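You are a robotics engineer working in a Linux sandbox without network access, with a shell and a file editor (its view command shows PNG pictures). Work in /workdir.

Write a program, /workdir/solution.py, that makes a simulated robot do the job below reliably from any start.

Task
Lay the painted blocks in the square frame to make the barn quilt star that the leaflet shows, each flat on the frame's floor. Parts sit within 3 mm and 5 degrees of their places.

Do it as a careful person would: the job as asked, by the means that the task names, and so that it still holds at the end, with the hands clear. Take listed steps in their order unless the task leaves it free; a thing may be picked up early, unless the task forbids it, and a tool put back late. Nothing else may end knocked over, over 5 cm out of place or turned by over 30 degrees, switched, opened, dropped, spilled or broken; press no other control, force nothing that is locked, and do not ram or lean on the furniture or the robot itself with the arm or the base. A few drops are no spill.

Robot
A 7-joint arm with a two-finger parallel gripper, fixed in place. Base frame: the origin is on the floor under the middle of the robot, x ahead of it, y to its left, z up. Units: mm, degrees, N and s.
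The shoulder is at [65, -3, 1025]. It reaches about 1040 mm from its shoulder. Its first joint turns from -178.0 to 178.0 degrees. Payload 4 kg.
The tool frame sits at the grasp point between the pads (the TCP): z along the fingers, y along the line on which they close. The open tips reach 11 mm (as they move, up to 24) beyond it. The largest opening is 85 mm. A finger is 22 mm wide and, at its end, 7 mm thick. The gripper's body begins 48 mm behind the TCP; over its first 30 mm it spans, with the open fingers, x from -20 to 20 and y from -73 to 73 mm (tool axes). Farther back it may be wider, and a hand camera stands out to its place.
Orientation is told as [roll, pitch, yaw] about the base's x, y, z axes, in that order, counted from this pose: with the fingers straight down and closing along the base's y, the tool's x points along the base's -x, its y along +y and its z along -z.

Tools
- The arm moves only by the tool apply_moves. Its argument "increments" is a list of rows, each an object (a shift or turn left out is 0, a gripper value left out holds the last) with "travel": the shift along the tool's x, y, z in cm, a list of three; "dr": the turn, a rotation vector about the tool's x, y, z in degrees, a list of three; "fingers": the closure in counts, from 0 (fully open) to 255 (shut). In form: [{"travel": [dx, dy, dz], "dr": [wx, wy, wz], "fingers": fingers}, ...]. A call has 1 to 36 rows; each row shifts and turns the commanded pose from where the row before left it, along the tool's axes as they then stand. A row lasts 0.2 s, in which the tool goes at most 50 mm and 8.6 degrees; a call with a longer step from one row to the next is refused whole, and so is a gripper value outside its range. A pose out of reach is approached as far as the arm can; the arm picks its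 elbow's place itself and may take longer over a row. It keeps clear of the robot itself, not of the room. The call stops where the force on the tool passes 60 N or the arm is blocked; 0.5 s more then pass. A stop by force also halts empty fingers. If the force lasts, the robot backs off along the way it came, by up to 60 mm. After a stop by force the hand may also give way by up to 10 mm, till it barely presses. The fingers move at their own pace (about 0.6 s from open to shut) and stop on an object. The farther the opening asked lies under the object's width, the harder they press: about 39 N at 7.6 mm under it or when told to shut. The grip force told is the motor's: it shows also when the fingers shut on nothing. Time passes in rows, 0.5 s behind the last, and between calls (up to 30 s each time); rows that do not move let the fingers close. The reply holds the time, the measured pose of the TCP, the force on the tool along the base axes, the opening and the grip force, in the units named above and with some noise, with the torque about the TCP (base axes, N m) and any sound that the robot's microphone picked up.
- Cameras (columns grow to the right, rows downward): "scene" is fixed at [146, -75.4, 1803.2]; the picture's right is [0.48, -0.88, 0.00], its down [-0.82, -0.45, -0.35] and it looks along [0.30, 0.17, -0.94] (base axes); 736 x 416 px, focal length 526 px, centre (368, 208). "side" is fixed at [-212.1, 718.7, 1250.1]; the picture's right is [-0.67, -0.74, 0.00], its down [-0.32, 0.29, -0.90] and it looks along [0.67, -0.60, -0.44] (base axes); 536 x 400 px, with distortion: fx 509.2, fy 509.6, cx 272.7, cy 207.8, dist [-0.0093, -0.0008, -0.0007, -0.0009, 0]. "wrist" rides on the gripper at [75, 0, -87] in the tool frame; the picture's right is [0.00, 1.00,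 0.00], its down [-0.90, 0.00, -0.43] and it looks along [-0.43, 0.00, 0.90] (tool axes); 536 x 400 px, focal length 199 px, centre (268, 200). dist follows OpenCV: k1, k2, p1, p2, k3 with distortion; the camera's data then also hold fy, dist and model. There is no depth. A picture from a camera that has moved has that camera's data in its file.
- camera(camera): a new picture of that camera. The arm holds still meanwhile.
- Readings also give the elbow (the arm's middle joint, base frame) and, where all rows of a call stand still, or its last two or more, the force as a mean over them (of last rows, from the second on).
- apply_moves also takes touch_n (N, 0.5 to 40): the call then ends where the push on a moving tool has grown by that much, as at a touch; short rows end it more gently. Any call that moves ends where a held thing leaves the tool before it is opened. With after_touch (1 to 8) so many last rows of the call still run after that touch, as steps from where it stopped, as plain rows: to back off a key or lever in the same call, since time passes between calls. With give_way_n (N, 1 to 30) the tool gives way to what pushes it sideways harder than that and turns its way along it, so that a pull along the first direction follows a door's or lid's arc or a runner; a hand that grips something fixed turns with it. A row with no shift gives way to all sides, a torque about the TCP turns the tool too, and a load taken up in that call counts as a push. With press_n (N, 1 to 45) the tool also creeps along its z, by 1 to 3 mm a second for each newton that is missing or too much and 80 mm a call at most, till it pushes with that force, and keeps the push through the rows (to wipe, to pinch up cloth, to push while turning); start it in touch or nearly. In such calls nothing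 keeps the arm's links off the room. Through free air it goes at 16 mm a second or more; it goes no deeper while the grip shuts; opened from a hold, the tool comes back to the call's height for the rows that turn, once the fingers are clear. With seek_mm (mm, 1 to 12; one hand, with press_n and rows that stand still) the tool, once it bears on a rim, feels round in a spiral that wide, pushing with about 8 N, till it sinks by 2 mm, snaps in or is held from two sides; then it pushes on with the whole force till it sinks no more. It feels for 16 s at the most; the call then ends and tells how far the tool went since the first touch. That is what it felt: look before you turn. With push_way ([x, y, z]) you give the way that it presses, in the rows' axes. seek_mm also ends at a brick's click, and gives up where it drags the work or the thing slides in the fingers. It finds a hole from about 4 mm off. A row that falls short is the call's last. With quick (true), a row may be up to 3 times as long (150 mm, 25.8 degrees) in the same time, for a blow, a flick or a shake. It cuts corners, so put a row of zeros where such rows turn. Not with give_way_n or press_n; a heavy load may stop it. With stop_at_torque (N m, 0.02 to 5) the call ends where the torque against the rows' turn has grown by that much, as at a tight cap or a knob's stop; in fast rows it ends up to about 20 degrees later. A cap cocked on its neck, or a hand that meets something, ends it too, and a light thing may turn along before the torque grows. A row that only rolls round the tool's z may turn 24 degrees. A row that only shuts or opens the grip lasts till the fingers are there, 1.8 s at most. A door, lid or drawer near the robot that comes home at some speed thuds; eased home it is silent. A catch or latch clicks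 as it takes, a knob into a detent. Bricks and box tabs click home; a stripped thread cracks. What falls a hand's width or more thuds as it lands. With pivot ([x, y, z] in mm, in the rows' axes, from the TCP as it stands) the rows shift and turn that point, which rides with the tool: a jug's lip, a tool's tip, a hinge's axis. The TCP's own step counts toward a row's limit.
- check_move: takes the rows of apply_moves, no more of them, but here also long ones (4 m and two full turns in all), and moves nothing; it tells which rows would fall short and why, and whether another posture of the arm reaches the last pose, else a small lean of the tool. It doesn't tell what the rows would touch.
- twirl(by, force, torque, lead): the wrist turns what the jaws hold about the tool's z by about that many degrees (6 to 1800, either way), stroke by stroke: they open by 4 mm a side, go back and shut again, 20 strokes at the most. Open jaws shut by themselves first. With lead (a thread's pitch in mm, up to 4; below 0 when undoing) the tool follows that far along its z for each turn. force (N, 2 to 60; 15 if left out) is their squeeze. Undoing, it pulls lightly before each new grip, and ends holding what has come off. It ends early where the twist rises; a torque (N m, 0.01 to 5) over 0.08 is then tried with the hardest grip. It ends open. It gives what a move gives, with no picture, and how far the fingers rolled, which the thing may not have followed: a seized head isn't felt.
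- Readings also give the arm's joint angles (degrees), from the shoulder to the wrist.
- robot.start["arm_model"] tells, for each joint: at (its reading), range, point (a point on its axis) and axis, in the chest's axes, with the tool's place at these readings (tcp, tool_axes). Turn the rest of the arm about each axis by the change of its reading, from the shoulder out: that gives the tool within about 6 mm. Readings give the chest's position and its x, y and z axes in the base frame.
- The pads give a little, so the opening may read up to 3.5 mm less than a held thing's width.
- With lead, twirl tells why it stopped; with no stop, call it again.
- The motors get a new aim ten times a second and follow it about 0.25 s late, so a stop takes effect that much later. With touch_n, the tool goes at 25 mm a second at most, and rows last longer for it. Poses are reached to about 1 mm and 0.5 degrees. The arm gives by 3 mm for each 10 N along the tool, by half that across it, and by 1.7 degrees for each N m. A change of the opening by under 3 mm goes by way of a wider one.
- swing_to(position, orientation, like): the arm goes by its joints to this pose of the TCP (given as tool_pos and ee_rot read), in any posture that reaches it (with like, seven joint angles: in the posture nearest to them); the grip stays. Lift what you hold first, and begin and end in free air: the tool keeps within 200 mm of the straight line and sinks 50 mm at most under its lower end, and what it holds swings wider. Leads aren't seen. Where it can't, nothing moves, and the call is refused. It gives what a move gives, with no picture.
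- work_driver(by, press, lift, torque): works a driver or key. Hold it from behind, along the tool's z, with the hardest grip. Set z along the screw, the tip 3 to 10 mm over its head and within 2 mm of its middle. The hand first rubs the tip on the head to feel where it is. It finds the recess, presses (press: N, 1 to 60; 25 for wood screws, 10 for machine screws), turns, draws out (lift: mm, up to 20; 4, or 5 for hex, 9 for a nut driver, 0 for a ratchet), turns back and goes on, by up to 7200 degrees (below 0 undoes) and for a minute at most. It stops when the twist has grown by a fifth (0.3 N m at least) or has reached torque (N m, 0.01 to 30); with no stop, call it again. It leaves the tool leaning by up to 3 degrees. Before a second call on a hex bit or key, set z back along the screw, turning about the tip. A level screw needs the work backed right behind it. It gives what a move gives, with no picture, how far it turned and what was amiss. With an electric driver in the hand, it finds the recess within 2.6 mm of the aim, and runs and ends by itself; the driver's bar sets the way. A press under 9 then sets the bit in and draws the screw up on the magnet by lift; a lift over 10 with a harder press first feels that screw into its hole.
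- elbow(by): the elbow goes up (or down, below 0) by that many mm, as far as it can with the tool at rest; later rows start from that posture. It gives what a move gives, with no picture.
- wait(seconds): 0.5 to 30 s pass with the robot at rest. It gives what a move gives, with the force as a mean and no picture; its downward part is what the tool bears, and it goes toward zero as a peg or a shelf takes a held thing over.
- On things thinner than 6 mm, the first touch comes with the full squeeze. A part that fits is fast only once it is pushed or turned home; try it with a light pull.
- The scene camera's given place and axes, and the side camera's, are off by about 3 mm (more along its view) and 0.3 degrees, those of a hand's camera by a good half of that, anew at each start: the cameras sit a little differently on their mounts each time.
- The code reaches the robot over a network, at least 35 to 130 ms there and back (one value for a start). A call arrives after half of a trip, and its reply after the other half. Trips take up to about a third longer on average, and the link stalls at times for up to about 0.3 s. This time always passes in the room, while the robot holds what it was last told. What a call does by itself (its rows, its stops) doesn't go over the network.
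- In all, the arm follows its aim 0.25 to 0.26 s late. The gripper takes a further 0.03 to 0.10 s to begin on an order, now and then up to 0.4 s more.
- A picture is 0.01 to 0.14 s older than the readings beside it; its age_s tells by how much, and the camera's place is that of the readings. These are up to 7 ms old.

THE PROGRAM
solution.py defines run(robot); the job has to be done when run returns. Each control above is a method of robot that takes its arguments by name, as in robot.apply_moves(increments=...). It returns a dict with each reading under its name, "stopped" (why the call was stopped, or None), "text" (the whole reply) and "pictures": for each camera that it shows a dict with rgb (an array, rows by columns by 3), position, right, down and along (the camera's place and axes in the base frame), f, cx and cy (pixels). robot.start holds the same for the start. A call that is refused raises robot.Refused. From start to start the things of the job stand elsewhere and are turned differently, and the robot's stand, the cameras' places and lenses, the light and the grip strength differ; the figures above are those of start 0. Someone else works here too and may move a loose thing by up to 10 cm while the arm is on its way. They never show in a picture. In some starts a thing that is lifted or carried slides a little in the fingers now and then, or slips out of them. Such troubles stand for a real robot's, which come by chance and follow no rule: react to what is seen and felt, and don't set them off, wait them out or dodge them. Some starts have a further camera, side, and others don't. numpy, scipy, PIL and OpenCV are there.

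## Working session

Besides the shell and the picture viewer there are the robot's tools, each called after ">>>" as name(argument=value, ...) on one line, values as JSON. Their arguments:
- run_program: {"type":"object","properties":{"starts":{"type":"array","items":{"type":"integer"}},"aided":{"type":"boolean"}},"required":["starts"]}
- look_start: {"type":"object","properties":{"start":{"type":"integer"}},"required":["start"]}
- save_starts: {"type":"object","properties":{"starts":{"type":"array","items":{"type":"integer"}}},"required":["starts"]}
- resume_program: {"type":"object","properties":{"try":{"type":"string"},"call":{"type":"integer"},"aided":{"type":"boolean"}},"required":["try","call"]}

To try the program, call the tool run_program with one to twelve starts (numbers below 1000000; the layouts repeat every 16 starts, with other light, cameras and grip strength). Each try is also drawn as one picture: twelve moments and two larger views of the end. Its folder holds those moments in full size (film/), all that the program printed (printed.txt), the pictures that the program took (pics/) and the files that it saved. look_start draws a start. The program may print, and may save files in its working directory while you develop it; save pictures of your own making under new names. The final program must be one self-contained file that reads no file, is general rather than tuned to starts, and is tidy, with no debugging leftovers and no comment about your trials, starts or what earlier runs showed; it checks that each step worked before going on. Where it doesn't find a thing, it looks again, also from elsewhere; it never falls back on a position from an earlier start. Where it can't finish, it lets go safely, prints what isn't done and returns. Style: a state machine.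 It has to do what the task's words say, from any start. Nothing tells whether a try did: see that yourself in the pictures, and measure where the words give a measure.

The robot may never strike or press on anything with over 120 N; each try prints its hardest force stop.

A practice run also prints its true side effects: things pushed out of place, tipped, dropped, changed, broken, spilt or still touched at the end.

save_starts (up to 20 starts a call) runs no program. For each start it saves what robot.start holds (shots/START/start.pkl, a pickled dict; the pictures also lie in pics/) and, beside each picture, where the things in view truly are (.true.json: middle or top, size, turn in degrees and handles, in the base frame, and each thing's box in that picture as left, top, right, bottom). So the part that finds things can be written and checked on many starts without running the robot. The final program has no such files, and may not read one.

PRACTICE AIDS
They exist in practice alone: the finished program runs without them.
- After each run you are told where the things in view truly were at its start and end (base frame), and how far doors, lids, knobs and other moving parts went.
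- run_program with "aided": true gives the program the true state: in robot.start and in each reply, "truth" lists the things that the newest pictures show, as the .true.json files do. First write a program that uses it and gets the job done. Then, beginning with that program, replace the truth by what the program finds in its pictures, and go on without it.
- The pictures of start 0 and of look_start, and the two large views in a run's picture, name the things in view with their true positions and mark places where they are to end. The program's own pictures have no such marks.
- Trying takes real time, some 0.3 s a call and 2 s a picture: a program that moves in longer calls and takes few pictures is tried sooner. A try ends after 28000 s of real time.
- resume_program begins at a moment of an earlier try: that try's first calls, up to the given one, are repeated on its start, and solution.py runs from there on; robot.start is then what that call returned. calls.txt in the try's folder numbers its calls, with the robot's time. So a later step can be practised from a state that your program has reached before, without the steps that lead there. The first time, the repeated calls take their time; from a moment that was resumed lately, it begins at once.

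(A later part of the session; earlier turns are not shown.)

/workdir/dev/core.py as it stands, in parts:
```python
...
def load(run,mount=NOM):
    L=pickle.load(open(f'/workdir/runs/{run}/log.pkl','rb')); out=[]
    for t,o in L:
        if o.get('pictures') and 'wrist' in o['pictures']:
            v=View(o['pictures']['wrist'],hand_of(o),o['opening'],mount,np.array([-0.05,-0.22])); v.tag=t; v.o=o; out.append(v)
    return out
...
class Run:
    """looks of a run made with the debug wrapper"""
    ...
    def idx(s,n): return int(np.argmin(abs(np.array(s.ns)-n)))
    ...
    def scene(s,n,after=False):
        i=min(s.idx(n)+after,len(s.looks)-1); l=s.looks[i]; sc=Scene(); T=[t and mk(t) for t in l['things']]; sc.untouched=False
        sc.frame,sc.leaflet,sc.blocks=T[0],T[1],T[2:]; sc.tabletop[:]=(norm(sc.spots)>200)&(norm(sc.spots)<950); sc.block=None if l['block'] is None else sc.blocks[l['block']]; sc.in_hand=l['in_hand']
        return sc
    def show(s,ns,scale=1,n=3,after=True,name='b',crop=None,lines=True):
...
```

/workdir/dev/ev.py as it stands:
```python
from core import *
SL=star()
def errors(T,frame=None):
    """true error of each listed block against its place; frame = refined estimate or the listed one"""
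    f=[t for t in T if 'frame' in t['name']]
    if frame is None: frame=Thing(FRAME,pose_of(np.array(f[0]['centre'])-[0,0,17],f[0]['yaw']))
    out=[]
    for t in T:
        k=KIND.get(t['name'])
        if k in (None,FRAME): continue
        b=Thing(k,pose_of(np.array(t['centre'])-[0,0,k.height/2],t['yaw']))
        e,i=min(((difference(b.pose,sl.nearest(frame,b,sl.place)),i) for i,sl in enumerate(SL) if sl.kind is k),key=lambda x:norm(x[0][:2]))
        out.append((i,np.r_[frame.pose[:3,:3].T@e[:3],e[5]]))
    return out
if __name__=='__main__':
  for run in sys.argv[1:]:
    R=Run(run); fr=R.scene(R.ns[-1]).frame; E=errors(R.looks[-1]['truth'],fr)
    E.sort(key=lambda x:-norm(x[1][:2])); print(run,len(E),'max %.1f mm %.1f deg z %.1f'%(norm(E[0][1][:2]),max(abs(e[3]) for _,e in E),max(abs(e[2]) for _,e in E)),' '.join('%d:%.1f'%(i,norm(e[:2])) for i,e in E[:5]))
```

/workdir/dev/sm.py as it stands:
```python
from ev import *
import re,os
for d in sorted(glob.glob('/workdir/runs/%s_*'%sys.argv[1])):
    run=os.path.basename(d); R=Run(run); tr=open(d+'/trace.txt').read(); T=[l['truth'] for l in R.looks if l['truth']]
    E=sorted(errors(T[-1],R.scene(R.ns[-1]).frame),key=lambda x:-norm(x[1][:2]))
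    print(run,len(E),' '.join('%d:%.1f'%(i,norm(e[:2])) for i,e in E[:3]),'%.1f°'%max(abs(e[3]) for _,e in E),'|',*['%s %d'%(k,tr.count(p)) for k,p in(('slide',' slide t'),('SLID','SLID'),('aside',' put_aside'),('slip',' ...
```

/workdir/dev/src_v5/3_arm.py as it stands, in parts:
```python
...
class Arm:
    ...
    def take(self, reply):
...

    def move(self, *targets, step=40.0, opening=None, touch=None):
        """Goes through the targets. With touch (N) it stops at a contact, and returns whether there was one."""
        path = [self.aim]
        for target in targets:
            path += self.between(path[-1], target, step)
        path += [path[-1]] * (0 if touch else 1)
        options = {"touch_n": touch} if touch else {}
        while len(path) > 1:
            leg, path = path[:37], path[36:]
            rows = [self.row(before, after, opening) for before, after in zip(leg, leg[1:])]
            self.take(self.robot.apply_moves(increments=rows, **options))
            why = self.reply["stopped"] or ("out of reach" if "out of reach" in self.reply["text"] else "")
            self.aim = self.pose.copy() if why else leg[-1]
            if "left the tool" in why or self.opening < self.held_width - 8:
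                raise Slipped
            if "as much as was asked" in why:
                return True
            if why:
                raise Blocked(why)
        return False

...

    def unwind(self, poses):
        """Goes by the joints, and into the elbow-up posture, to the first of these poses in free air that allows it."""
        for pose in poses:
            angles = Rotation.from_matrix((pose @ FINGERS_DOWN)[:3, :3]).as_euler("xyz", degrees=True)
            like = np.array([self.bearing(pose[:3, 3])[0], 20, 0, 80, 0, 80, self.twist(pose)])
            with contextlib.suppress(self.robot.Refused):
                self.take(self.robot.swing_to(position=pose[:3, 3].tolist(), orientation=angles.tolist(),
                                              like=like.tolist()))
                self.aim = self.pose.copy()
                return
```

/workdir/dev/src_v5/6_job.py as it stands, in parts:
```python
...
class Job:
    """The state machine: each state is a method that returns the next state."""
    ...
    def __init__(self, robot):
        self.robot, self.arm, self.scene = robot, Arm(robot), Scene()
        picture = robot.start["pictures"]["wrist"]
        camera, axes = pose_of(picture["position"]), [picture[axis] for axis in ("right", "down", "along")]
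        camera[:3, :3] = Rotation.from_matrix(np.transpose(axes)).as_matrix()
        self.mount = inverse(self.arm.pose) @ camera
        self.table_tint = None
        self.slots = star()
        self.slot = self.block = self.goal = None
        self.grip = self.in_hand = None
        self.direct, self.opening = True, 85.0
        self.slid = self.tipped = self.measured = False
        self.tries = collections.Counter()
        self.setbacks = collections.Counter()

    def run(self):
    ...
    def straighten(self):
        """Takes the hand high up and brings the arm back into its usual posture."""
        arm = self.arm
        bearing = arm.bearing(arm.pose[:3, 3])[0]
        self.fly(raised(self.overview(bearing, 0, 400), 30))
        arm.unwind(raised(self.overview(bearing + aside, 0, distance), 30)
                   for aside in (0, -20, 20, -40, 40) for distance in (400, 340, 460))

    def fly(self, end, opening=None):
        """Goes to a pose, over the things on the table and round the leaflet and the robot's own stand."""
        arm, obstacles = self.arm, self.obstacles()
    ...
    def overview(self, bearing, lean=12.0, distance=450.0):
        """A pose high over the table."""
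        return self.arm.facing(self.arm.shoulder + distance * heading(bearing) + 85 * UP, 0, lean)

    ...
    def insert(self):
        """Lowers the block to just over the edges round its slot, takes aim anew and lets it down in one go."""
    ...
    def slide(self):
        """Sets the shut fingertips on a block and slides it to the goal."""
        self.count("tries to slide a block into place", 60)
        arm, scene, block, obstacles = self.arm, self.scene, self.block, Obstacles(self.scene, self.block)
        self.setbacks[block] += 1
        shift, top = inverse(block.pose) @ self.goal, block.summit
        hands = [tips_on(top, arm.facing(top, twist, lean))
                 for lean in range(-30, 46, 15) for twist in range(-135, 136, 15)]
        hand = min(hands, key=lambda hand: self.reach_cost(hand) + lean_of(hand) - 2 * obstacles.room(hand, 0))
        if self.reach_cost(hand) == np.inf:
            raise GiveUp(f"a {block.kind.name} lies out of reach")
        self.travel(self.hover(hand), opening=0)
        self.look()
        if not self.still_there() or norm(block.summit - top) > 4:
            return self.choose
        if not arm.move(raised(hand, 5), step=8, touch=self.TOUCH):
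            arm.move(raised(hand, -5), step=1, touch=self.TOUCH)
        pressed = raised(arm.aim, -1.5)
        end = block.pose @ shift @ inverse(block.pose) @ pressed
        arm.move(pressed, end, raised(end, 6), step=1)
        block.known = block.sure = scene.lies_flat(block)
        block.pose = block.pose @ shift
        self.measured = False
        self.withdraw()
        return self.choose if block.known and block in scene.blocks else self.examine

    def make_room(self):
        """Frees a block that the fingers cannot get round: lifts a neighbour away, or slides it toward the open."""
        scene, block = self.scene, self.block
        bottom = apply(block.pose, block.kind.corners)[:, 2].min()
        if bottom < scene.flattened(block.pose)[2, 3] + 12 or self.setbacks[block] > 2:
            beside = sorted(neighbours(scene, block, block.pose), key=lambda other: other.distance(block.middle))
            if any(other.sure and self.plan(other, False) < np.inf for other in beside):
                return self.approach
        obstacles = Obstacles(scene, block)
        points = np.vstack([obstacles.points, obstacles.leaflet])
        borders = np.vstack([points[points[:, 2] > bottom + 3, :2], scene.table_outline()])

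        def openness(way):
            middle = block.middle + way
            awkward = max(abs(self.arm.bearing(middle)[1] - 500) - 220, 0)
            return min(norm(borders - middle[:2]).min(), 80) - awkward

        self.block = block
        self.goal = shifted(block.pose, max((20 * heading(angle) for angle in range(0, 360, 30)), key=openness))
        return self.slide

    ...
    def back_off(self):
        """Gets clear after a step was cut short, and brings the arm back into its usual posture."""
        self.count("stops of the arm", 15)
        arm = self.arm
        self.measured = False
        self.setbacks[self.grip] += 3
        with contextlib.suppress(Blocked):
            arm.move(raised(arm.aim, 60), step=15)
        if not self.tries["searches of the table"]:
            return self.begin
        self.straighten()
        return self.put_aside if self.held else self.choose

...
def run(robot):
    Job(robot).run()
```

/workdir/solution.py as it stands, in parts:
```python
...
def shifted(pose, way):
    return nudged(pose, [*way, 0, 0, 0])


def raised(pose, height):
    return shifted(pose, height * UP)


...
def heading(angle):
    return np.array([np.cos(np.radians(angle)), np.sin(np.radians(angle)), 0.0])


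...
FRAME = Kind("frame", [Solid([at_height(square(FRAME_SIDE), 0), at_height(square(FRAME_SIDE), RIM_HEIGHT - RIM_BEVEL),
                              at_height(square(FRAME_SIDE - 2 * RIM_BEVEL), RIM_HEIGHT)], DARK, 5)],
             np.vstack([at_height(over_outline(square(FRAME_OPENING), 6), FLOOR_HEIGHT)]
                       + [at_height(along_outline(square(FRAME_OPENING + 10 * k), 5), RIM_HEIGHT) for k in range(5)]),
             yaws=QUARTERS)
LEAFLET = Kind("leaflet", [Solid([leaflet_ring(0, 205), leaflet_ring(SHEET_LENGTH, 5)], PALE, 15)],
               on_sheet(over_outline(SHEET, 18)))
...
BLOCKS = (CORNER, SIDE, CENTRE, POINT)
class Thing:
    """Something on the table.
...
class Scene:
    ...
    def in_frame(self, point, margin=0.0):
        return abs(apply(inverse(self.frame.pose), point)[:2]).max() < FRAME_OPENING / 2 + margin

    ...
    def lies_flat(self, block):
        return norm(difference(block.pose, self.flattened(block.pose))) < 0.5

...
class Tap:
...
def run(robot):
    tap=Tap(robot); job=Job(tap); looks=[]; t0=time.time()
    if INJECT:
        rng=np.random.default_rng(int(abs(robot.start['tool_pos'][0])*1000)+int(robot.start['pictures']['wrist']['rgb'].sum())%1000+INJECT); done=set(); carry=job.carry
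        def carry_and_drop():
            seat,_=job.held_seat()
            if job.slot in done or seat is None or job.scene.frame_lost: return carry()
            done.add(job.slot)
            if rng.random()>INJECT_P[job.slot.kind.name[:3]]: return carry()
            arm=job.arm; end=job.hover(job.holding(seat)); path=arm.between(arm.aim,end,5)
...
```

>>> run_program(starts=[220,221,222,223,224,225,226,227], aided=true)

```text
start 220: the program ran to its end; ended at 2238 s after 1200 calls; force stops 1, the hardest at 60 N; side effects: none; picture: runs/028_start220/film.png
truly, at the start (base frame, mm): square quilt frame middle [504.0, 58.0, 757.0], turned -97.0 degrees; blue square block middle [313.0, -273.0, 749.0], turned 106.0 degrees; large cream triangle middle [548.0, -131.0, 749.0], turned 157.0 degrees; small red triangle middle [461.0, -396.0, 755.0], turned -165.0 degrees; small red triangle middle [500.0, -252.0, 755.0], turned 76.0 degrees; blue square block middle [388.0, 472.0, 749.0], turned -151.0 degrees; large cream triangle middle [418.0, -203.0, 749.0], turned -106.0 degrees; small red triangle middle [633.0, -136.0, 755.0], turned 89.0 degrees; small red triangle middle [580.0, -264.0, 755.0], turned -160.0 degrees; blue square block middle [317.0, -37.0, 749.0], turned 71.0 degrees; large cream triangle middle [531.0, 493.0, 749.0], turned -45.0 degrees; small red triangle middle [519.0, 361.0, 755.0], turned -75.0 degrees; small red triangle middle [445.0, 366.0, 755.0], turned 58.0 degrees; blue square block middle [309.0, 229.0, 749.0], turned -51.0 degrees; large cream triangle middle [424.0, 241.0, 749.0], turned -87.0 degrees; small red triangle middle [586.0, 266.0, 755.0], turned -41.0 degrees
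truly, at the end (base frame, mm): square quilt frame middle [504.0, 58.0, 757.0], turned -97.0 degrees; blue square block middle [563.0, -17.0, 776.0], turned 173.0 degrees; large cream triangle middle [511.0, 126.0, 776.0], turned 173.0 degrees; small red triangle middle [556.0, 18.0, 782.0], turned 128.0 degrees; small red triangle middle [451.0, 98.0, 782.0], turned -53.0 degrees; blue square block middle [579.0, 118.0, 776.0], turned 173.0 degrees; large cream triangle middle [495.0, -10.0, 776.0], turned -7.0 degrees; small red triangle middle [476.0, 118.0, 782.0], turned 128.0 degrees; small red triangle middle [463.0, 6.0, 782.0], turned 38.0 degrees; blue square block middle [444.0, 134.0, 776.0], turned 83.0 degrees; large cream triangle middle [572.0, 51.0, 776.0], turned -97.0 degrees; small red triangle middle [564.0, 85.0, 782.0], turned -142.0 degrees; small red triangle middle [443.0, 32.0, 782.0], turned -142.0 degrees; blue square block middle [428.0, -1.0, 776.0], turned -97.0 degrees; large cream triangle middle [436.0, 67.0, 776.0], turned -97.0 degrees; small red triangle middle [543.0, 111.0, 782.0], turned -142.0 degrees
The star is laid.

start 221: the program ran to its end; ended at 1367 s after 833 calls; force stops 0; side effects: none; picture: runs/028_start221/film.png
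truly, at the start (base frame, mm): square quilt frame middle [371.0, 378.0, 757.0], turned -37.0 degrees; blue square block middle [527.0, 299.0, 749.0], turned -128.0 degrees; large cream triangle middle [693.0, -52.0, 749.0], turned -98.0 degrees; small red triangle middle [743.0, 229.0, 755.0], turned 49.0 degrees; small red triangle middle [773.0, 61.0, 755.0], turned -179.0 degrees; blue square block middle [423.0, 631.0, 749.0], turned -53.0 degrees; large cream triangle middle [667.0, 251.0, 749.0], turned -143.0 degrees; small red triangle middle [742.0, 381.0, 755.0], turned 137.0 degrees; small red triangle middle [562.0, 211.0, 755.0], turned 153.0 degrees; blue square block middle [36.0, 576.0, 749.0], turned 20.0 degrees; large cream triangle middle [157.0, 516.0, 749.0], turned 15.0 degrees; small red triangle middle [299.0, 749.0, 755.0], turned 94.0 degrees; small red triangle middle [535.0, 460.0, 755.0], turned 145.0 degrees; blue square block middle [106.0, 432.0, 749.0], turned -65.0 degrees; large cream triangle middle [94.0, 621.0, 749.0], turned -52.0 degrees; small red triangle middle [308.0, 628.0, 755.0], turned 57.0 degrees
truly, at the end (base frame, mm): square quilt frame middle [371.0, 378.0, 757.0], turned -37.0 degrees; blue square block middle [357.0, 473.0, 776.0], turned -127.0 degrees; large cream triangle middle [426.0, 337.0, 776.0], turned 53.0 degrees; small red triangle middle [310.0, 353.0, 782.0], turned 8.0 degrees; small red triangle middle [397.0, 318.0, 782.0], turned 98.0 degrees; blue square block middle [276.0, 365.0, 776.0], turned -37.0 degrees; large cream triangle middle [316.0, 419.0, 776.0], turned -127.0 degrees; small red triangle middle [433.0, 404.0, 782.0], turned -172.0 degrees; small red triangle middle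 [346.0, 439.0, 782.0], turned -82.0 degrees; blue square block middle [466.0, 392.0, 776.0], turned -37.0 degrees; large cream triangle middle [413.0, 433.0, 776.0], turned 143.0 degrees; small red triangle middle [364.0, 314.0, 782.0], turned -82.0 degrees; small red triangle middle [436.0, 371.0, 782.0], turned 7.0 degrees; blue square block middle [384.0, 283.0, 776.0], turned -127.0 degrees; large cream triangle middle [330.0, 323.0, 776.0], turned -37.0 degrees; small red triangle middle [306.0, 386.0, 782.0], turned -172.0 degrees
The star is laid.

start 222: the program ran to its end; ended at 1725 s after 1059 calls; force stops 0; side effects: none; picture: runs/028_start222/film.png
truly, at the start (base frame, mm): square quilt frame middle [439.0, 53.0, 757.0], turned -178.0 degrees; blue square block middle [398.0, -383.0, 749.0], turned 22.0 degrees; large cream triangle middle [329.0, -153.0, 749.0], turned 46.0 degrees; small red triangle middle [574.0, -220.0, 755.0], turned 105.0 degrees; small red triangle middle [308.0, -289.0, 755.0], turned -3.0 degrees; blue square block middle [347.0, 418.0, 749.0], turned -141.0 degrees; large cream triangle middle [617.0, -90.0, 749.0], turned -63.0 degrees; small red triangle middle [553.0, -308.0, 755.0], turned 133.0 degrees; small red triangle middle [423.0, -295.0, 755.0], turned -37.0 degrees; blue square block middle [636.0, 478.0, 749.0], turned -37.0 degrees; large cream triangle middle [398.0, 579.0, 749.0], turned -15.0 degrees; small red triangle middle [546.0, 490.0, 755.0], turned -75.0 degrees; small red triangle middle [522.0, 371.0, 755.0], turned 6.0 degrees; blue square block middle [301.0, 263.0, 749.0], turned -79.0 degrees; large cream triangle middle [452.0, 330.0, 749.0], turned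 92.0 degrees; small red triangle middle [466.0, 476.0, 755.0], turned -115.0 degrees
truly, at the end (base frame, mm): square quilt frame middle [439.0, 53.0, 757.0], turned -178.0 degrees; blue square block middle [374.0, -18.0, 776.0], turned 92.0 degrees; large cream triangle middle [436.0, 121.0, 776.0], turned -178.0 degrees; small red triangle middle [495.0, 88.0, 782.0], turned 47.0 degrees; small red triangle middle [498.0, 21.0, 782.0], turned 138.0 degrees; blue square block middle [369.0, 118.0, 776.0], turned -178.0 degrees; large cream triangle middle [508.0, 55.0, 776.0], turned 92.0 degrees; small red triangle middle [385.0, 19.0, 782.0], turned -133.0 degrees; small red triangle middle [404.0, 108.0, 782.0], turned 137.0 degrees; blue square block middle [509.0, -13.0, 776.0], turned -178.0 degrees; large cream triangle middle [441.0, -16.0, 776.0], turned 2.0 degrees; small red triangle middle [407.0, -5.0, 782.0], turned 47.0 degrees; small red triangle middle [470.0, 110.0, 782.0], turned -133.0 degrees; blue square block middle [504.0, 123.0, 776.0], turned -88.0 degrees; large cream triangle middle [371.0, 50.0, 776.0], turned -88.0 degrees; small red triangle middle [474.0, -3.0, 782.0], turned 137.0 degrees
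The star is laid.

start 223: the program ran to its end; ended at 1592 s after 908 calls; force stops 0; side effects: none; picture: runs/028_start223/film.png
truly, at the start (base frame, mm): square quilt frame middle [363.0, 392.0, 757.0], turned 57.0 degrees; blue square block middle [542.0, 44.0, 749.0], turned -49.0 degrees; large cream triangle middle [673.0, 127.0, 749.0], turned -21.0 degrees; small red triangle middle [780.0, 166.0, 755.0], turned -102.0 degrees; small red triangle middle [601.0, 301.0, 755.0], turned -121.0 degrees; blue square block middle [-10.0, 507.0, 749.0], turned 153.0 degrees; large cream triangle middle [472.0, 204.0, 749.0], turned -34.0 degrees; small red triangle middle [681.0, 340.0, 755.0], turned -16.0 degrees; small red triangle middle [552.0, 225.0, 755.0], turned -19.0 degrees; blue square block middle [103.0, 482.0, 749.0], turned 6.0 degrees; large cream triangle middle [87.0, 614.0, 749.0], turned -52.0 degrees; small red triangle middle [191.0, 753.0, 755.0], turned -112.0 degrees; small red triangle middle [330.0, 607.0, 755.0], turned -167.0 degrees; blue square block middle [211.0, 485.0, 749.0], turned -56.0 degrees; large cream triangle middle [209.0, 288.0, 749.0], turned -28.0 degrees; small red triangle middle [199.0, 648.0, 755.0], turned -41.0 degrees
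truly, at the end (base frame, mm): square quilt frame middle [363.0, 392.0, 757.0], turned 57.0 degrees; blue square block middle [383.0, 298.0, 776.0], turned -33.0 degrees; large cream triangle middle [421.0, 354.0, 776.0], turned 57.0 degrees; small red triangle middle [394.0, 332.0, 782.0], turned 102.0 degrees; small red triangle middle [296.0, 393.0, 782.0], turned -168.0 degrees; blue square block middle [457.0, 412.0, 776.0], turned 147.0 degrees; large cream triangle middle [305.0, 429.0, 776.0], turned -123.0 degrees; small red triangle middle [360.0, 326.0, 782.0], turned -78.0 degrees; small red triangle middle [304.0, 362.0, 782.0], turned 12.0 degrees; blue square block middle [269.0, 371.0, 776.0], turned -33.0 degrees; large cream triangle middle [326.0, 334.0, 776.0], turned -33.0 degrees; small red triangle middle [429.0, 389.0, 782.0], turned 12.0 degrees; small red triangle middle [333.0, 451.0, 782.0], turned -77.0 degrees; blue square block middle [342.0, 486.0, 776.0], turned -33.0 degrees; large cream triangle middle [400.0, 450.0, 776.0], turned 147.0 degrees; small red triangle middle [423.0, 423.0, 782.0], turned 12.0 degrees
The star is laid.

start 224: the program ran to its end; ended at 1012 s after 608 calls; force stops 0; side effects: none; picture: runs/028_start224/film.png
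truly, at the start (base frame, mm): square quilt frame middle [528.0, 100.0, 757.0], turned -90.0 degrees; blue square block middle [360.0, -274.0, 749.0], turned 125.0 degrees; large cream triangle middle [524.0, -271.0, 749.0], turned 81.0 degrees; small red triangle middle [661.0, -210.0, 755.0], turned -26.0 degrees; small red triangle middle [597.0, -111.0, 755.0], turned -40.0 degrees; blue square block middle [372.0, 150.0, 749.0], turned 142.0 degrees; large cream triangle middle [485.0, -72.0, 749.0], turned -57.0 degrees; small red triangle middle [675.0, -102.0, 755.0], turned -79.0 degrees; small red triangle middle [330.0, 68.0, 755.0], turned 137.0 degrees; blue square block middle [337.0, 488.0, 749.0], turned 54.0 degrees; large cream triangle middle [593.0, 275.0, 749.0], turned 116.0 degrees; small red triangle middle [616.0, 372.0, 755.0], turned 136.0 degrees; small red triangle middle [527.0, 438.0, 755.0], turned -58.0 degrees; blue square block middle [387.0, 316.0, 749.0], turned -71.0 degrees; large cream triangle middle [473.0, 314.0, 749.0], turned 62.0 degrees; small red triangle middle [697.0, 402.0, 755.0], turned -171.0 degrees
truly, at the end (base frame, mm): square quilt frame middle [528.0, 100.0, 757.0], turned -90.0 degrees; blue square block middle [596.0, 32.0, 776.0], turned 180.0 degrees; large cream triangle middle [528.0, 31.0, 776.0], turned 0.0 degrees; small red triangle middle [495.0, 43.0, 782.0], turned 45.0 degrees; small red triangle middle [471.0, 133.0, 782.0], turned -45.0 degrees; blue square block middle [461.0, 168.0, 776.0], turned 90.0 degrees; large cream triangle middle [528.0, 168.0, 776.0], turned 180.0 degrees; small red triangle middle [561.0, 156.0, 782.0], turned -135.0 degrees; small red triangle middle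 [496.0, 156.0, 782.0], turned 135.0 degrees; blue square block middle [596.0, 168.0, 776.0], turned 0.0 degrees; large cream triangle middle [597.0, 100.0, 776.0], turned -90.0 degrees; small red triangle middle [472.0, 65.0, 782.0], turned -135.0 degrees; small red triangle middle [585.0, 66.0, 782.0], turned -45.0 degrees; blue square block middle [460.0, 32.0, 776.0], turned -90.0 degrees; large cream triangle middle [460.0, 99.0, 776.0], turned -90.0 degrees; small red triangle middle [561.0, 44.0, 782.0], turned -45.0 degrees
The star is laid.

start 225: the program ran to its end; ended at 1011 s after 669 calls; force stops 0; side effects: none; picture: runs/028_start225/film.png
truly, at the start (base frame, mm): square quilt frame middle [524.0, 13.0, 757.0], turned -99.0 degrees; blue square block middle [314.0, -315.0, 749.0], turned -5.0 degrees; large cream triangle middle [405.0, -496.0, 749.0], turned 131.0 degrees; small red triangle middle [567.0, -278.0, 755.0], turned 109.0 degrees; small red triangle middle [620.0, -385.0, 755.0], turned 110.0 degrees; blue square block middle [334.0, 173.0, 749.0], turned -5.0 degrees; large cream triangle middle [481.0, -189.0, 749.0], turned -107.0 degrees; small red triangle middle [601.0, -160.0, 755.0], turned -9.0 degrees; small red triangle middle [445.0, -362.0, 755.0], turned 109.0 degrees; blue square block middle [427.0, 271.0, 749.0], turned -84.0 degrees; large cream triangle middle [322.0, 322.0, 749.0], turned 134.0 degrees; small red triangle middle [780.0, 330.0, 755.0], turned 86.0 degrees; small red triangle middle [536.0, 199.0, 755.0], turned -47.0 degrees; blue square block middle [420.0, 379.0, 749.0], turned 177.0 degrees; large cream triangle middle [319.0, -89.0, 749.0], turned -37.0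 degrees; small red triangle middle [328.0, 446.0, 755.0], turned -57.0 degrees
truly, at the end (base frame, mm): square quilt frame middle [524.0, 13.0, 757.0], turned -99.0 degrees; blue square block middle [602.0, 69.0, 776.0], turned -9.0 degrees; large cream triangle middle [592.0, 2.0, 776.0], turned 81.0 degrees; small red triangle middle [463.0, -12.0, 782.0], turned -143.0 degrees; small red triangle middle [575.0, -30.0, 782.0], turned 126.0 degrees; blue square block middle [447.0, -44.0, 776.0], turned -99.0 degrees; large cream triangle middle [535.0, 80.0, 776.0], turned 171.0 degrees; small red triangle middle [474.0, 54.0, 782.0], turned -54.0 degrees; small red triangle middle [482.0, -39.0, 782.0], turned 37.0 degrees; blue square block middle [468.0, 90.0, 776.0], turned -99.0 degrees; large cream triangle middle [514.0, -55.0, 776.0], turned -9.0 degrees; small red triangle middle [565.0, 63.0, 782.0], turned -144.0 degrees; small red triangle middle [500.0, 74.0, 782.0], turned 126.0 degrees; blue square block middle [581.0, -65.0, 776.0], turned 171.0 degrees; large cream triangle middle [457.0, 23.0, 776.0], turned -99.0 degrees; small red triangle middle [586.0, 37.0, 782.0], turned 36.0 degrees
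The star is laid.

start 226: the program ran to its end; ended at 1020 s after 646 calls; force stops 0; side effects: none; picture: runs/028_start226/film.png
truly, at the start (base frame, mm): square quilt frame middle [478.0, 50.0, 757.0], turned -90.0 degrees; blue square block middle [582.0, -178.0, 749.0], turned 155.0 degrees; large cream triangle middle [412.0, -291.0, 749.0], turned -21.0 degrees; small red triangle middle [669.0, -296.0, 755.0], turned -47.0 degrees; small red triangle middle [306.0, -59.0, 755.0], turned -2.0 degrees; blue square block middle [507.0, 344.0, 749.0], turned -70.0 degrees; large cream triangle middle [486.0, -156.0, 749.0], turned -79.0 degrees; small red triangle middle [573.0, -361.0, 755.0], turned 115.0 degrees; small red triangle middle [304.0, 80.0, 755.0], turned 85.0 degrees; blue square block middle [593.0, 300.0, 749.0], turned 175.0 degrees; large cream triangle middle [387.0, 445.0, 749.0], turned 34.0 degrees; small red triangle middle [630.0, 173.0, 755.0], turned 71.0 degrees; small red triangle middle [673.0, 325.0, 755.0], turned 18.0 degrees; blue square block middle [307.0, 315.0, 749.0], turned 85.0 degrees; large cream triangle middle [416.0, 266.0, 749.0], turned -65.0 degrees; small red triangle middle [289.0, 218.0, 755.0], turned -56.0 degrees
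truly, at the end (base frame, mm): square quilt frame middle [478.0, 50.0, 757.0], turned -90.0 degrees; blue square block middle [410.0, 118.0, 776.0], turned -180.0 degrees; large cream triangle middle [478.0, -19.0, 776.0], turned 0.0 degrees; small red triangle middle [511.0, 106.0, 782.0], turned 46.0 degrees; small red triangle middle [445.0, -8.0, 782.0], turned 45.0 degrees; blue square block middle [546.0, -18.0, 776.0], turned -90.0 degrees; large cream triangle middle [479.0, 119.0, 776.0], turned -180.0 degrees; small red triangle middle [535.0, 84.0, 782.0], turned 46.0 degrees; small red triangle middle [445.0, 106.0, 782.0], turned 135.0 degrees; blue square block middle [410.0, -18.0, 776.0], turned -180.0 degrees; large cream triangle middle [547.0, 50.0, 776.0], turned 90.0 degrees; small red triangle middle [422.0, 17.0, 782.0], turned -135.0 degrees; small red triangle middle [535.0, 17.0, 782.0], turned 135.0 degrees; blue square block middle [546.0, 118.0, 776.0], turned -180.0 degrees; large cream triangle middle [410.0, 50.0, 776.0], turned -90.0 degrees; small red triangle middle [513.0, -8.0, 782.0], turned -46.0 degrees
The star is laid.

start 227: the program ran to its end; ended at 1211 s after 755 calls; force stops 0; side effects: none; picture: runs/028_start227/film.png
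truly, at the start (base frame, mm): square quilt frame middle [441.0, 443.0, 757.0], turned 134.0 degrees; blue square block middle [527.0, 37.0, 749.0], turned -59.0 degrees; large cream triangle middle [720.0, 146.0, 749.0], turned 177.0 degrees; small red triangle middle [723.0, 280.0, 755.0], turned 67.0 degrees; small red triangle middle [651.0, 332.0, 755.0], turned -86.0 degrees; blue square block middle [73.0, 564.0, 749.0], turned 80.0 degrees; large cream triangle middle [622.0, 85.0, 749.0], turned 42.0 degrees; small red triangle middle [866.0, 335.0, 755.0], turned -67.0 degrees; small red triangle middle [552.0, 301.0, 755.0], turned 98.0 degrees; blue square block middle [122.0, 480.0, 749.0], turned -60.0 degrees; large cream triangle middle [348.0, 724.0, 749.0], turned -54.0 degrees; small red triangle middle [171.0, 402.0, 755.0], turned 168.0 degrees; small red triangle middle [203.0, 699.0, 755.0], turned -6.0 degrees; blue square block middle [239.0, 336.0, 749.0], turned -89.0 degrees; large cream triangle middle [216.0, 506.0, 749.0], turned 167.0 degrees; small red triangle middle [122.0, 626.0, 755.0], turned 170.0 degrees
truly, at the end (base frame, mm): square quilt frame middle [441.0, 443.0, 757.0], turned 134.0 degrees; blue square block middle [537.0, 441.0, 776.0], turned 134.0 degrees; large cream triangle middle [390.0, 397.0, 776.0], turned -46.0 degrees; small red triangle middle [423.0, 379.0, 782.0], turned 88.0 degrees; small red triangle middle [376.0, 428.0, 782.0], turned -1.0 degrees; blue square block middle [438.0, 347.0, 776.0], turned 44.0 degrees; large cream triangle middle [393.0, 493.0, 776.0], turned -136.0 degrees; small red triangle middle [506.0, 458.0, 782.0], turned 179.0 degrees; small red triangle middle [425.0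, 509.0, 782.0], turned -91.0 degrees; blue square block middle [345.0, 446.0, 776.0], turned -47.0 degrees; large cream triangle middle [488.0, 393.0, 776.0], turned 44.0 degrees; small red triangle middle [378.0, 461.0, 782.0], turned 179.0 degrees; small red triangle middle [504.0, 425.0, 782.0], turned 178.0 degrees; blue square block middle [443.0, 540.0, 776.0], turned -136.0 degrees; large cream triangle middle [491.0, 490.0, 776.0], turned 134.0 degrees; small red triangle middle [455.0, 379.0, 782.0], turned 89.0 degrees
The star is laid.
```

```bash
cd /workdir/dev; python sm.py 028; grep -n -B8 -A5 "EXC" ../runs/028_start220/trace.txt | cut -c1-190 | head -50; grep -c EXC ../runs/028_*/trace.txt
```

```text
028_start220 15 7:1.3 6:1.2 9:1.0 179.8° | slide 22 SLID 1 aside 6 slip 6 ins 24 exam 27 meas 10 stop 1 lost 26 new 32 | 2306
028_start221 15 6:1.5 16:1.3 14:1.2 0.8° | slide 1 SLID 1 aside 4 slip 7 ins 20 exam 10 meas 5 lost 6 new 13 | 1387
028_start222 15 13:1.7 7:1.5 2:1.4 180.0° | slide 5 SLID 2 aside 7 slip 8 ins 26 exam 11 meas 10 lost 9 new 19 | 1723
028_start223 15 14:2.1 16:2.1 11:1.8 179.7° | slide 12 SLID 1 aside 4 slip 4 ins 22 exam 8 meas 17 lost 17 new 20 | 1643
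028_start224 15 11:1.5 9:1.3 6:1.2 179.9° | SLID 3 aside 4 slip 4 ins 17 exam 7 meas 2 lost 6 new 10 | 1063
028_start225 15 16:1.1 12:1.1 14:0.8 0.7° | slide 2 aside 3 slip 4 ins 19 exam 4 meas 5 lost 3 new 7 | 1090
028_start226 15 13:2.0 4:1.6 12:1.6 178.9° | aside 3 slip 5 ins 18 exam 7 meas 1 lost 4 new 9 | 1055
028_start227 15 10:1.8 7:1.6 6:1.5 179.4° | slide 1 SLID 1 aside 5 slip 5 ins 17 exam 6 meas 7 lost 1 new 4 | 1208
327-951    lost red  [550.5 231.6 750.5]
328-951    new red  [547.4 201.9 740.0] False
329-951 examine t1700 red  [550.5 231.6 750.5 -151.1 90.0]
330-959    found [546.2 197.5 750.2 89.9] True truth ([546.0, 198.0, 751.0], 90)
331-959 make_room t1716 red  [550.4 211.9 750.2 -150.8 89.9]
332-959 slide t1716 red  [550.4 211.9 750.2 -150.8 89.9]
333-963    stop stopped in row 9: the force on the tool changed by as much as was asked; the commanded pos [555.2, 194.2, 805.9] [0.2, -0.3, 0.0]
334-964    stop stopped in row 18: the force on the tool passed its limit at 60 N (the readings are from a [555.1, 209.1, 805.9] [-0.4, 0.3, 0.7]
335:964    EXC Blocked('stopped in row 18: the force on the tool passed its limit at 60 N (the readings are from after the stop); the commanded pose is now the measu
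336-964 back_off t1734
337-965 straighten t1736
338-967 make_room t1741 red  [550.4 211.9 750.2 -150.8 89.9]
339-967 slide t1741 red  [550.4 211.9 750.2 -150.8 89.9]
340-971    stop stopped in row 9: the force on the tool changed by as much as was asked; the commanded pos [556.8, 194.1, 805.9] [-0.2, 0.2, -0.3]
../runs/028_start220/trace.txt:1
../runs/028_start221/trace.txt:0
../runs/028_start222/trace.txt:0
../runs/028_start223/trace.txt:0
../runs/028_start224/trace.txt:0
../runs/028_start225/trace.txt:0
../runs/028_start226/trace.txt:0
../runs/028_start227/trace.txt:0
```

```bash
cd /workdir/dev && grep -E " (found|make_room|grasp|INJECT)" ../runs/028_start220/trace.txt | sed -n '/make_room/,$p' | sed -e 's/ truth.*//; s/  */ /g; s/ \[[^]]*\]$//' | cut -c1-80 | grep -v "make_room" | head -40; cat > a9.py <<'E'
from core import *
R=Run('028_start220')
R.show([953,957,962,966],scale=1,n=4,name='b')
E
python a9.py; grep -E "measured| slide t|PLACED" ../runs/028_start223/trace.txt | grep -B1 -A1 "slide t" | sed -e 's/  */ /g; s/worst//' | cut -c1-75 | grep -v "^--" | head -40
```

```text
783 found [543.4 187.2 750.5 89.9] True
799 found [543.4 184.5 750.5 89.8] True
815 found [544.0 186.3 750.3 90.0] True
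831 found [544.2 189.2 750.6 89.9] True
847 found [545.0 190.2 750.4 89.9] True
863 found [545.5 189.2 750.4 89.9] True
879 found [546.2 189.4 750.7 89.9] True
895 found [545.5 190.5 750.5 89.8] True
911 found [544.8 190.1 750.4 89.7] True
927 found [545.9 195.5 750.7 90.0] True
943 found [546.2 197.2 750.5 90.0] True
959 found [546.2 197.5 750.2 89.9] True
983 found [549.5 194.9 750.3 89.8] True
999 found [550.5 196.6 750.5 89.8] True
1015 found [551.2 197.5 750.6 90.0] True
1031 found [551.5 198.0 750.3 89.9] True
1047 found [551.9 202.0 750.1 89.8] True
1049 grasp t1949 slot 16 ASIDE w30 lean 90 cost 47 open 35
1075 found [557.8 243.2 755.0 0.0] True
1077 grasp t2003 slot 16 direct w30 lean 0 cost 2 open 42
1085 INJECT slot 16 [549.1 161.5 861.4] in frame
1111 found [620.3 267.9 754.5 89.6] True
1113 grasp t2071 slot 16 ASIDE w30 lean 90 cost 47 open 42
1138 found [574.5 282.0 755.0 0.0] True
1140 grasp t2121 slot 16 direct w30 lean 0 cost 0 open 42
625 measured 15  14:[-0.5 -2.5 0.3] 8:[1.8 -1.8 2.7] 4:[0.6 2.1 -0.1]
625 slide t1007 cent [365.6 392.3 767.2 60.0 0.0]
633 PLACED 8 [1.4 -0.8 2.1] True True
641 measured 15  14:[-0.7 -2.8 0.2] 4:[0.6 1.8 -0.1] 9:[1.0 1.6 -0.1]
641 slide t1042 red [394.4 331.1 767.2 102.5 0.0]
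649 PLACED 14 [0.2 -1.6 -0.4] True True
684 measured 16  4:[0.5 2.0 0.0] 14:[-0.6 -1.7 -0.2] 8:[0.6 -0.9 2.7]
684 slide t1123 cent [364.2 391.8 767.2 59.9 0.0]
692 PLACED 8 [1.2 -0.6 1.7] True True
700 measured 16  4:[0.6 1.9 0.0] 14:[-0.8 -1.6 -0.2] 8:[0.5 -0.8 2.6]
700 slide t1157 cent [364.0 391.9 767.2 59.8 0.0]
708 PLACED 8 [1.3 -0.6 1.7] True True
716 measured 16  4:[0.6 2.0 -0.1] 14:[-0.8 -1.7 -0.0] 8:[0.5 -0.9 2.5]
716 slide t1192 blue [457.2 411.9 767.2 -32.7 0.0]
724 PLACED 3 [1.0 -1.2 -0.1] True True
732 measured 16  4:[0.6 2.1 -0.1] 9:[1.0 1.8 -0.0] 14:[-0.9 -1.7 -0.1]
732 slide t1227 blue [457.1 411.9 767.2 -32.7 0.0]
740 PLACED 3 [1.0 -0.9 -0.2] True True
748 measured 16  4:[0.5 2.1 0.2] 8:[0.5 -0.8 2.7] 14:[-0.7 -1.4 -0.1]
748 slide t1260 crea [398.1 450.5 767.2 147.5 0.0]
756 PLACED 4 [1.2 0.8 -0.0] True True
764 measured 16  14:[-0.8 -1.6 0.2] 15:[-1.1 -1.2 -0.2] 8:[0.6 -0.9 2.5]
764 slide t1294 crea [399.0 450.0 767.2 147.4 0.0]
772 PLACED 4 [0.9 0.4 -0.1] True True
780 measured 16  14:[-0.6 -1.5 -0.2] 8:[0.6 -0.8 2.7] 11:[-1.3 0.8 -0.4]
780 slide t1329 red [428.3 388.7 767.2 12.2 0.0]
788 PLACED 15 [0.6 -1.1 0.2] True True
796 measured 16  14:[-0.7 -1.7 -0.1] 8:[0.6 -0.8 2.6] 11:[-1.4 0.2 -0.0]
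796 slide t1361 red [430.0 389.4 767.2 12.0 0.0]
804 PLACED 15 [-0.1 -0.6 0.1] True True
812 measured 16  14:[-0.7 -1.6 0.1] 8:[0.7 -0.8 2.6] 11:[-1.3 -0.2 -0.0]
812 slide t1395 red [364.5 458.4 767.2 102.5 0.0]
820 PLACED 9 [1.8 0.2 -0.1] True True
828 measured 16  14:[-0.7 -1.5 -0.1] 8:[0.6 -0.7 2.5] 1:[-0.9 1.1 0.1]
828 slide t1430 red [365.5 458.2 767.2 102.4 0.0]
836 PLACED 9 [0.9 1.1 0.2] True True
```

View /workdir/v/b.png

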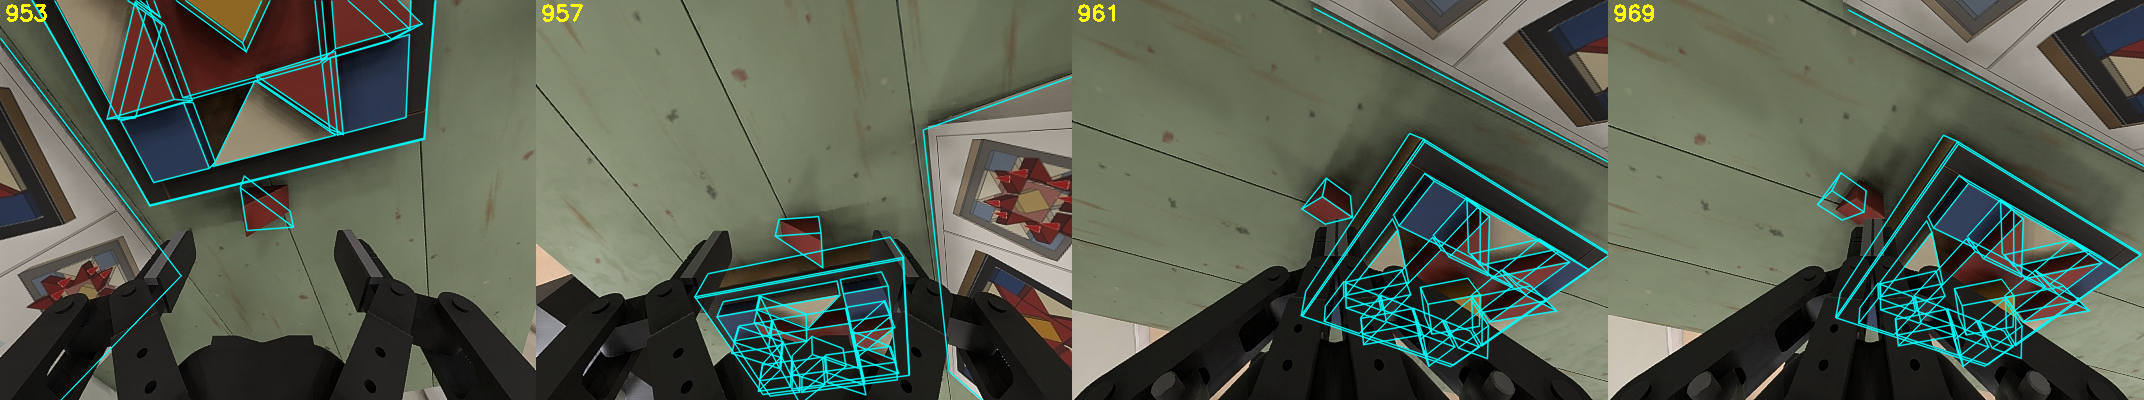

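```bash
cd /workdir && cat > /tmp/e7.py <<'E'
import sys; sys.path.insert(0,'dev'); from ed import sub
f='src/3_arm.py'
sub(f,'''    def move(self, *targets, step=40.0, opening=None, touch=None):
        """Goes through the targets. With touch (N) it stops at a contact, and returns whether there was one."""
''','''    def move(self, *targets, step=40.0, opening=None, touch=None, press=None):
        """Goes through the targets. With touch (N) it stops at a contact, and returns whether there was one.

        With press (N) it keeps up that push along the fingers on the way."""
''')
sub(f,'''        options = {"touch_n": touch} if touch else {}
''','''        options = {name: force for name, force in (("touch_n", touch), ("press_n", press)) if force}
''')
sub(f,'''self.aim = self.pose.copy() if why else leg[-1]''','''self.aim = self.pose.copy() if why or press else leg[-1]''')
f='src/6_job.py'
sub(f,'''        arm.move(pressed, end, raised(end, 6), step=1)
        block.known = block.sure = scene.lies_flat(block)
''','''        if scene.lies_flat(block):
            arm.move(pressed, end, raised(end, 6), step=1, touch=25)
        else:
            arm.move(end, step=1.3, press=3)
        block.known = block.sure = scene.lies_flat(block)
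''')
sub(f,'''        self.block = block
        self.goal = shifted(block.pose, max((20 * heading(angle) for angle in range(0, 360, 30)), key=openness))
''','''        length = 20 if scene.lies_flat(block) or scene.in_frame(block.middle) else 44
        self.block = block
        self.goal = shifted(block.pose, max((length * heading(angle) for angle in range(0, 360, 30)), key=openness))
''')
sub(f,'''        """Sets the shut fingertips on a block and slides it to the goal."""''','''        """Sets the shut fingertips on a block and slides it to the goal. One on its side may roll over instead."""''')
E
python /tmp/e7.py; awk 'length>120' src/*.py
cat > dev/mkresume.py <<'E'
# mkresume.py RUN n : a debug build that goes on from the look at call n
from core import *
import base64,subprocess
R=Run(sys.argv[1]); n=int(sys.argv[2]); l=R.looks[R.idx(n)]; a=R.looks[R.idx(n)+1]
st=pickle.load(open('/workdir/shots/%d/start.pkl'%(int(sys.argv[1].split('start')[1])%16),'rb'))
w={k:v for k,v in st['pictures']['wrist'].items() if k!='rgb'}
S=dict(things=a['things'],mount=l['mount'],tint=l['tint'],start={**{k:v for k,v in st.items() if k!='pictures'},'pictures':{'wrist':w}})
subprocess.run(['/workdir/build.sh'])
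s=open('/workdir/solution.py').read()
s=s.replace("tap=Tap(robot); job=Job(tap);","tap=Tap(robot); job=resumed(tap);")
s+='''
import base64
STATE=%r
def resumed(tap):
    S=pickle.loads(base64.b64decode(STATE)); now=tap.start; tap.start=S['start']; job=Job(tap); tap.start=now
    job.arm.take(tap.r.wait(seconds=0.5)); job.arm.aim=job.arm.pose.copy(); job.mount=S['mount']; job.table_tint=S['tint']
    K={k.name:k for k in (FRAME,LEAFLET,*BLOCKS)}; T=[]
    for t in S['things']:
        b=Thing(K[t[0]],t[1],t[3]); b.sure,b.known=t[2],t[4]; T.append(b)
    sc=job.scene; sc.frame,sc.leaflet,sc.blocks=T[0],T[1],T[2:]; sc.untouched=False; job.begin=job.survey
    return job
'''%base64.b64encode(pickle.dumps(S))
open('/workdir/solution.py','w').write(s); print('from call',l['n'])
E
cd dev; python mkresume.py 028_start220 783; sed -n 782,785p ../runs/028_start220/calls.txt | cut -c1-100
```

```text
2062 solution.py
from call 783
782 1266.7 s apply_moves
783 1266.8 s camera
784 1276.4 s apply_moves
785 1276.5 s camera
```

>>> resume_program(try="028_start220", call=783, aided=true)

```text
start 220: the program ran to its end; ended at 1291 s after 33 calls; force stops 0; side effects: none; picture: runs/029_start220/film.png
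truly, at the start (base frame, mm): square quilt frame middle [504.0, 58.0, 757.0], turned -97.0 degrees; blue square block middle [313.0, -273.0, 749.0], turned 106.0 degrees; large cream triangle middle [548.0, -131.0, 749.0], turned 157.0 degrees; small red triangle middle [461.0, -396.0, 755.0], turned -165.0 degrees; small red triangle middle [500.0, -252.0, 755.0], turned 76.0 degrees; blue square block middle [388.0, 472.0, 749.0], turned -151.0 degrees; large cream triangle middle [418.0, -203.0, 749.0], turned -106.0 degrees; small red triangle middle [633.0, -136.0, 755.0], turned 89.0 degrees; small red triangle middle [580.0, -264.0, 755.0], turned -160.0 degrees; blue square block middle [317.0, -37.0, 749.0], turned 71.0 degrees; large cream triangle middle [531.0, 493.0, 749.0], turned -45.0 degrees; small red triangle middle [519.0, 361.0, 755.0], turned -75.0 degrees; small red triangle middle [445.0, 366.0, 755.0], turned 58.0 degrees; blue square block middle [309.0, 229.0, 749.0], turned -51.0 degrees; large cream triangle middle [424.0, 241.0, 749.0], turned -87.0 degrees; small red triangle middle [586.0, 266.0, 755.0], turned -41.0 degrees
truly, at the end (base frame, mm): square quilt frame middle [504.0, 58.0, 757.0], turned -97.0 degrees; blue square block middle [563.0, -17.0, 776.0], turned 173.0 degrees; large cream triangle middle [511.0, 125.0, 776.0], turned 174.0 degrees; small red triangle middle [461.0, -396.0, 755.0], turned -165.0 degrees; small red triangle middle [500.0, -252.0, 755.0], turned 76.0 degrees; blue square block middle [579.0, 118.0, 776.0], turned 174.0 degrees; large cream triangle middle [495.0, -6.0, 778.0], turned 3.0 degrees; small red triangle middle [476.0, 119.0, 795.0], turned 126.0 degrees; small red triangle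 middle [498.0, -167.0, 755.0], turned -59.0 degrees; blue square block middle [444.0, 134.0, 776.0], turned 83.0 degrees; large cream triangle middle [531.0, 493.0, 749.0], turned -45.0 degrees; small red triangle middle [519.0, 361.0, 755.0], turned -75.0 degrees; small red triangle middle [445.0, 366.0, 755.0], turned 58.0 degrees; blue square block middle [438.0, -2.0, 776.0], turned -97.0 degrees; large cream triangle middle [436.0, 65.0, 776.0], turned -97.0 degrees; small red triangle middle [598.0, 212.0, 751.0], turned -163.0 degrees
Not finished (too many stops of the arm). Not in place: 1 x red triangle.
```

```bash
cd /workdir && head -22 runs/029_start220/trace.txt | cut -c1-160
```

```text
0 begin t1261
0 straighten t1261
1    REACH out of reach, approached as far as the arm can: row 2 (row 2: joint 7 at its end (1 is at the shoulder); short by 17.0 mm and 8.0 degrees) [-51.6, 80
1    EXC Blocked('out of reach')
1    EXC Blocked('out of reach')
1 back_off t1262
2    REACH out of reach, approached as far as the arm can: row 1 (row 1: joint 7 at its end (1 is at the shoulder); short by 7.0 mm and 0.0 degrees) [-51.6, 79.
2 straighten t1263
3    REACH out of reach, approached as far as the arm can: row 2 (row 2: joint 7 at its end (1 is at the shoulder); short by 16.0 mm and 8.0 degrees) [-51.8, 79
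3    EXC Blocked('out of reach')
3    EXC Blocked('out of reach')
3 back_off t1264
4    REACH out of reach, approached as far as the arm can: row 1 (row 1: joint 7 at its end (1 is at the shoulder); short by 8.0 mm and 0.0 degrees) [-51.7, 78.
4 straighten t1265
5    REACH out of reach, approached as far as the arm can: row 2 (row 2: joint 7 at its end (1 is at the shoulder); short by 16.0 mm and 8.0 degrees) [-52.1, 78
5    EXC Blocked('out of reach')
5    EXC Blocked('out of reach')
5 back_off t1266
6    REACH out of reach, approached as far as the arm can: row 1 (row 1: joint 7 at its end (1 is at the shoulder); short by 6.0 mm and 0.0 degrees) [-52.2, 78.
6 straighten t1267
7    REACH out of reach, approached as far as the arm can: row 2 (row 2: joint 7 at its end (1 is at the shoulder); short by 15.0 mm and 8.0 degrees) [-52.5, 78
7    EXC Blocked('out of reach')
```

```bash
cd /workdir && sed -n 3p runs/029_start220/trace.txt | grep -o '\[.*'; cat > /tmp/e8.py <<'E'
import sys; sys.path.insert(0,'dev'); from ed import sub
f='src/3_arm.py'
sub(f,'''    def unwind(self, poses):''','''    def ease_wrist(self):
        """Turns the last joint back if it is close to its end."""
        if abs(self.joints[6]) > 160:
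            self.take(self.robot.apply_moves(increments=[{"dr": [0, 0, 20 if self.joints[6] > 0 else -20]}] * 2))
            self.aim = self.pose.copy()

    def unwind(self, poses):''')
f='src/6_job.py'
sub(f,'''        self.fly(raised(self.overview(bearing, 0, 400), 30))
''','''        try:
            self.fly(raised(self.overview(bearing, 0, 400), 30))
        except Blocked:
            if arm.pose[2, 3] < self.scene.table + 180:
                raise
''')
sub(f,'''            arm.move(raised(arm.aim, 60), step=15)
        if not self.tries''','''            arm.move(raised(arm.aim, 60), step=15)
        arm.ease_wrist()
        if not self.tries''')
E
python /tmp/e8.py; cd dev; python mkresume.py 028_start220 783; cd ..; cat >> solution.py <<'E'
_resumed=resumed
def resumed(tap):
    job=_resumed(tap); job.tries["searches of the table"]=1; job.choose=lambda: job.finish; job.search_frame=job.choose; return job
E
```

```text
[-51.6, 80.2, -103.9, 50.1, 90.9, 102.8, 175.3]
2073 solution.py
from call 783
```

>>> resume_program(try="028_start220", call=783, aided=true)

```text
start 220: the program ran to its end; ended at 1277 s after 7 calls; force stops 0; side effects: none; picture: runs/030_start220/film.png
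truly, at the start (base frame, mm): square quilt frame middle [504.0, 58.0, 757.0], turned -97.0 degrees; blue square block middle [313.0, -273.0, 749.0], turned 106.0 degrees; large cream triangle middle [548.0, -131.0, 749.0], turned 157.0 degrees; small red triangle middle [461.0, -396.0, 755.0], turned -165.0 degrees; small red triangle middle [500.0, -252.0, 755.0], turned 76.0 degrees; blue square block middle [388.0, 472.0, 749.0], turned -151.0 degrees; large cream triangle middle [418.0, -203.0, 749.0], turned -106.0 degrees; small red triangle middle [633.0, -136.0, 755.0], turned 89.0 degrees; small red triangle middle [580.0, -264.0, 755.0], turned -160.0 degrees; blue square block middle [317.0, -37.0, 749.0], turned 71.0 degrees; large cream triangle middle [531.0, 493.0, 749.0], turned -45.0 degrees; small red triangle middle [519.0, 361.0, 755.0], turned -75.0 degrees; small red triangle middle [445.0, 366.0, 755.0], turned 58.0 degrees; blue square block middle [309.0, 229.0, 749.0], turned -51.0 degrees; large cream triangle middle [424.0, 241.0, 749.0], turned -87.0 degrees; small red triangle middle [586.0, 266.0, 755.0], turned -41.0 degrees
truly, at the end (base frame, mm): square quilt frame middle [504.0, 58.0, 757.0], turned -97.0 degrees; blue square block middle [563.0, -17.0, 776.0], turned 173.0 degrees; large cream triangle middle [511.0, 125.0, 776.0], turned 174.0 degrees; small red triangle middle [461.0, -396.0, 755.0], turned -165.0 degrees; small red triangle middle [500.0, -252.0, 755.0], turned 76.0 degrees; blue square block middle [579.0, 118.0, 776.0], turned 174.0 degrees; large cream triangle middle [495.0, -6.0, 778.0], turned 3.0 degrees; small red triangle middle [476.0, 119.0, 795.0], turned 126.0 degrees; small red triangle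 middle [498.0, -167.0, 755.0], turned -59.0 degrees; blue square block middle [444.0, 134.0, 776.0], turned 83.0 degrees; large cream triangle middle [531.0, 493.0, 749.0], turned -45.0 degrees; small red triangle middle [519.0, 361.0, 755.0], turned -75.0 degrees; small red triangle middle [445.0, 366.0, 755.0], turned 58.0 degrees; blue square block middle [438.0, -2.0, 776.0], turned -97.0 degrees; large cream triangle middle [436.0, 65.0, 776.0], turned -97.0 degrees; small red triangle middle [598.0, 212.0, 751.0], turned -163.0 degrees
The star is laid.
```

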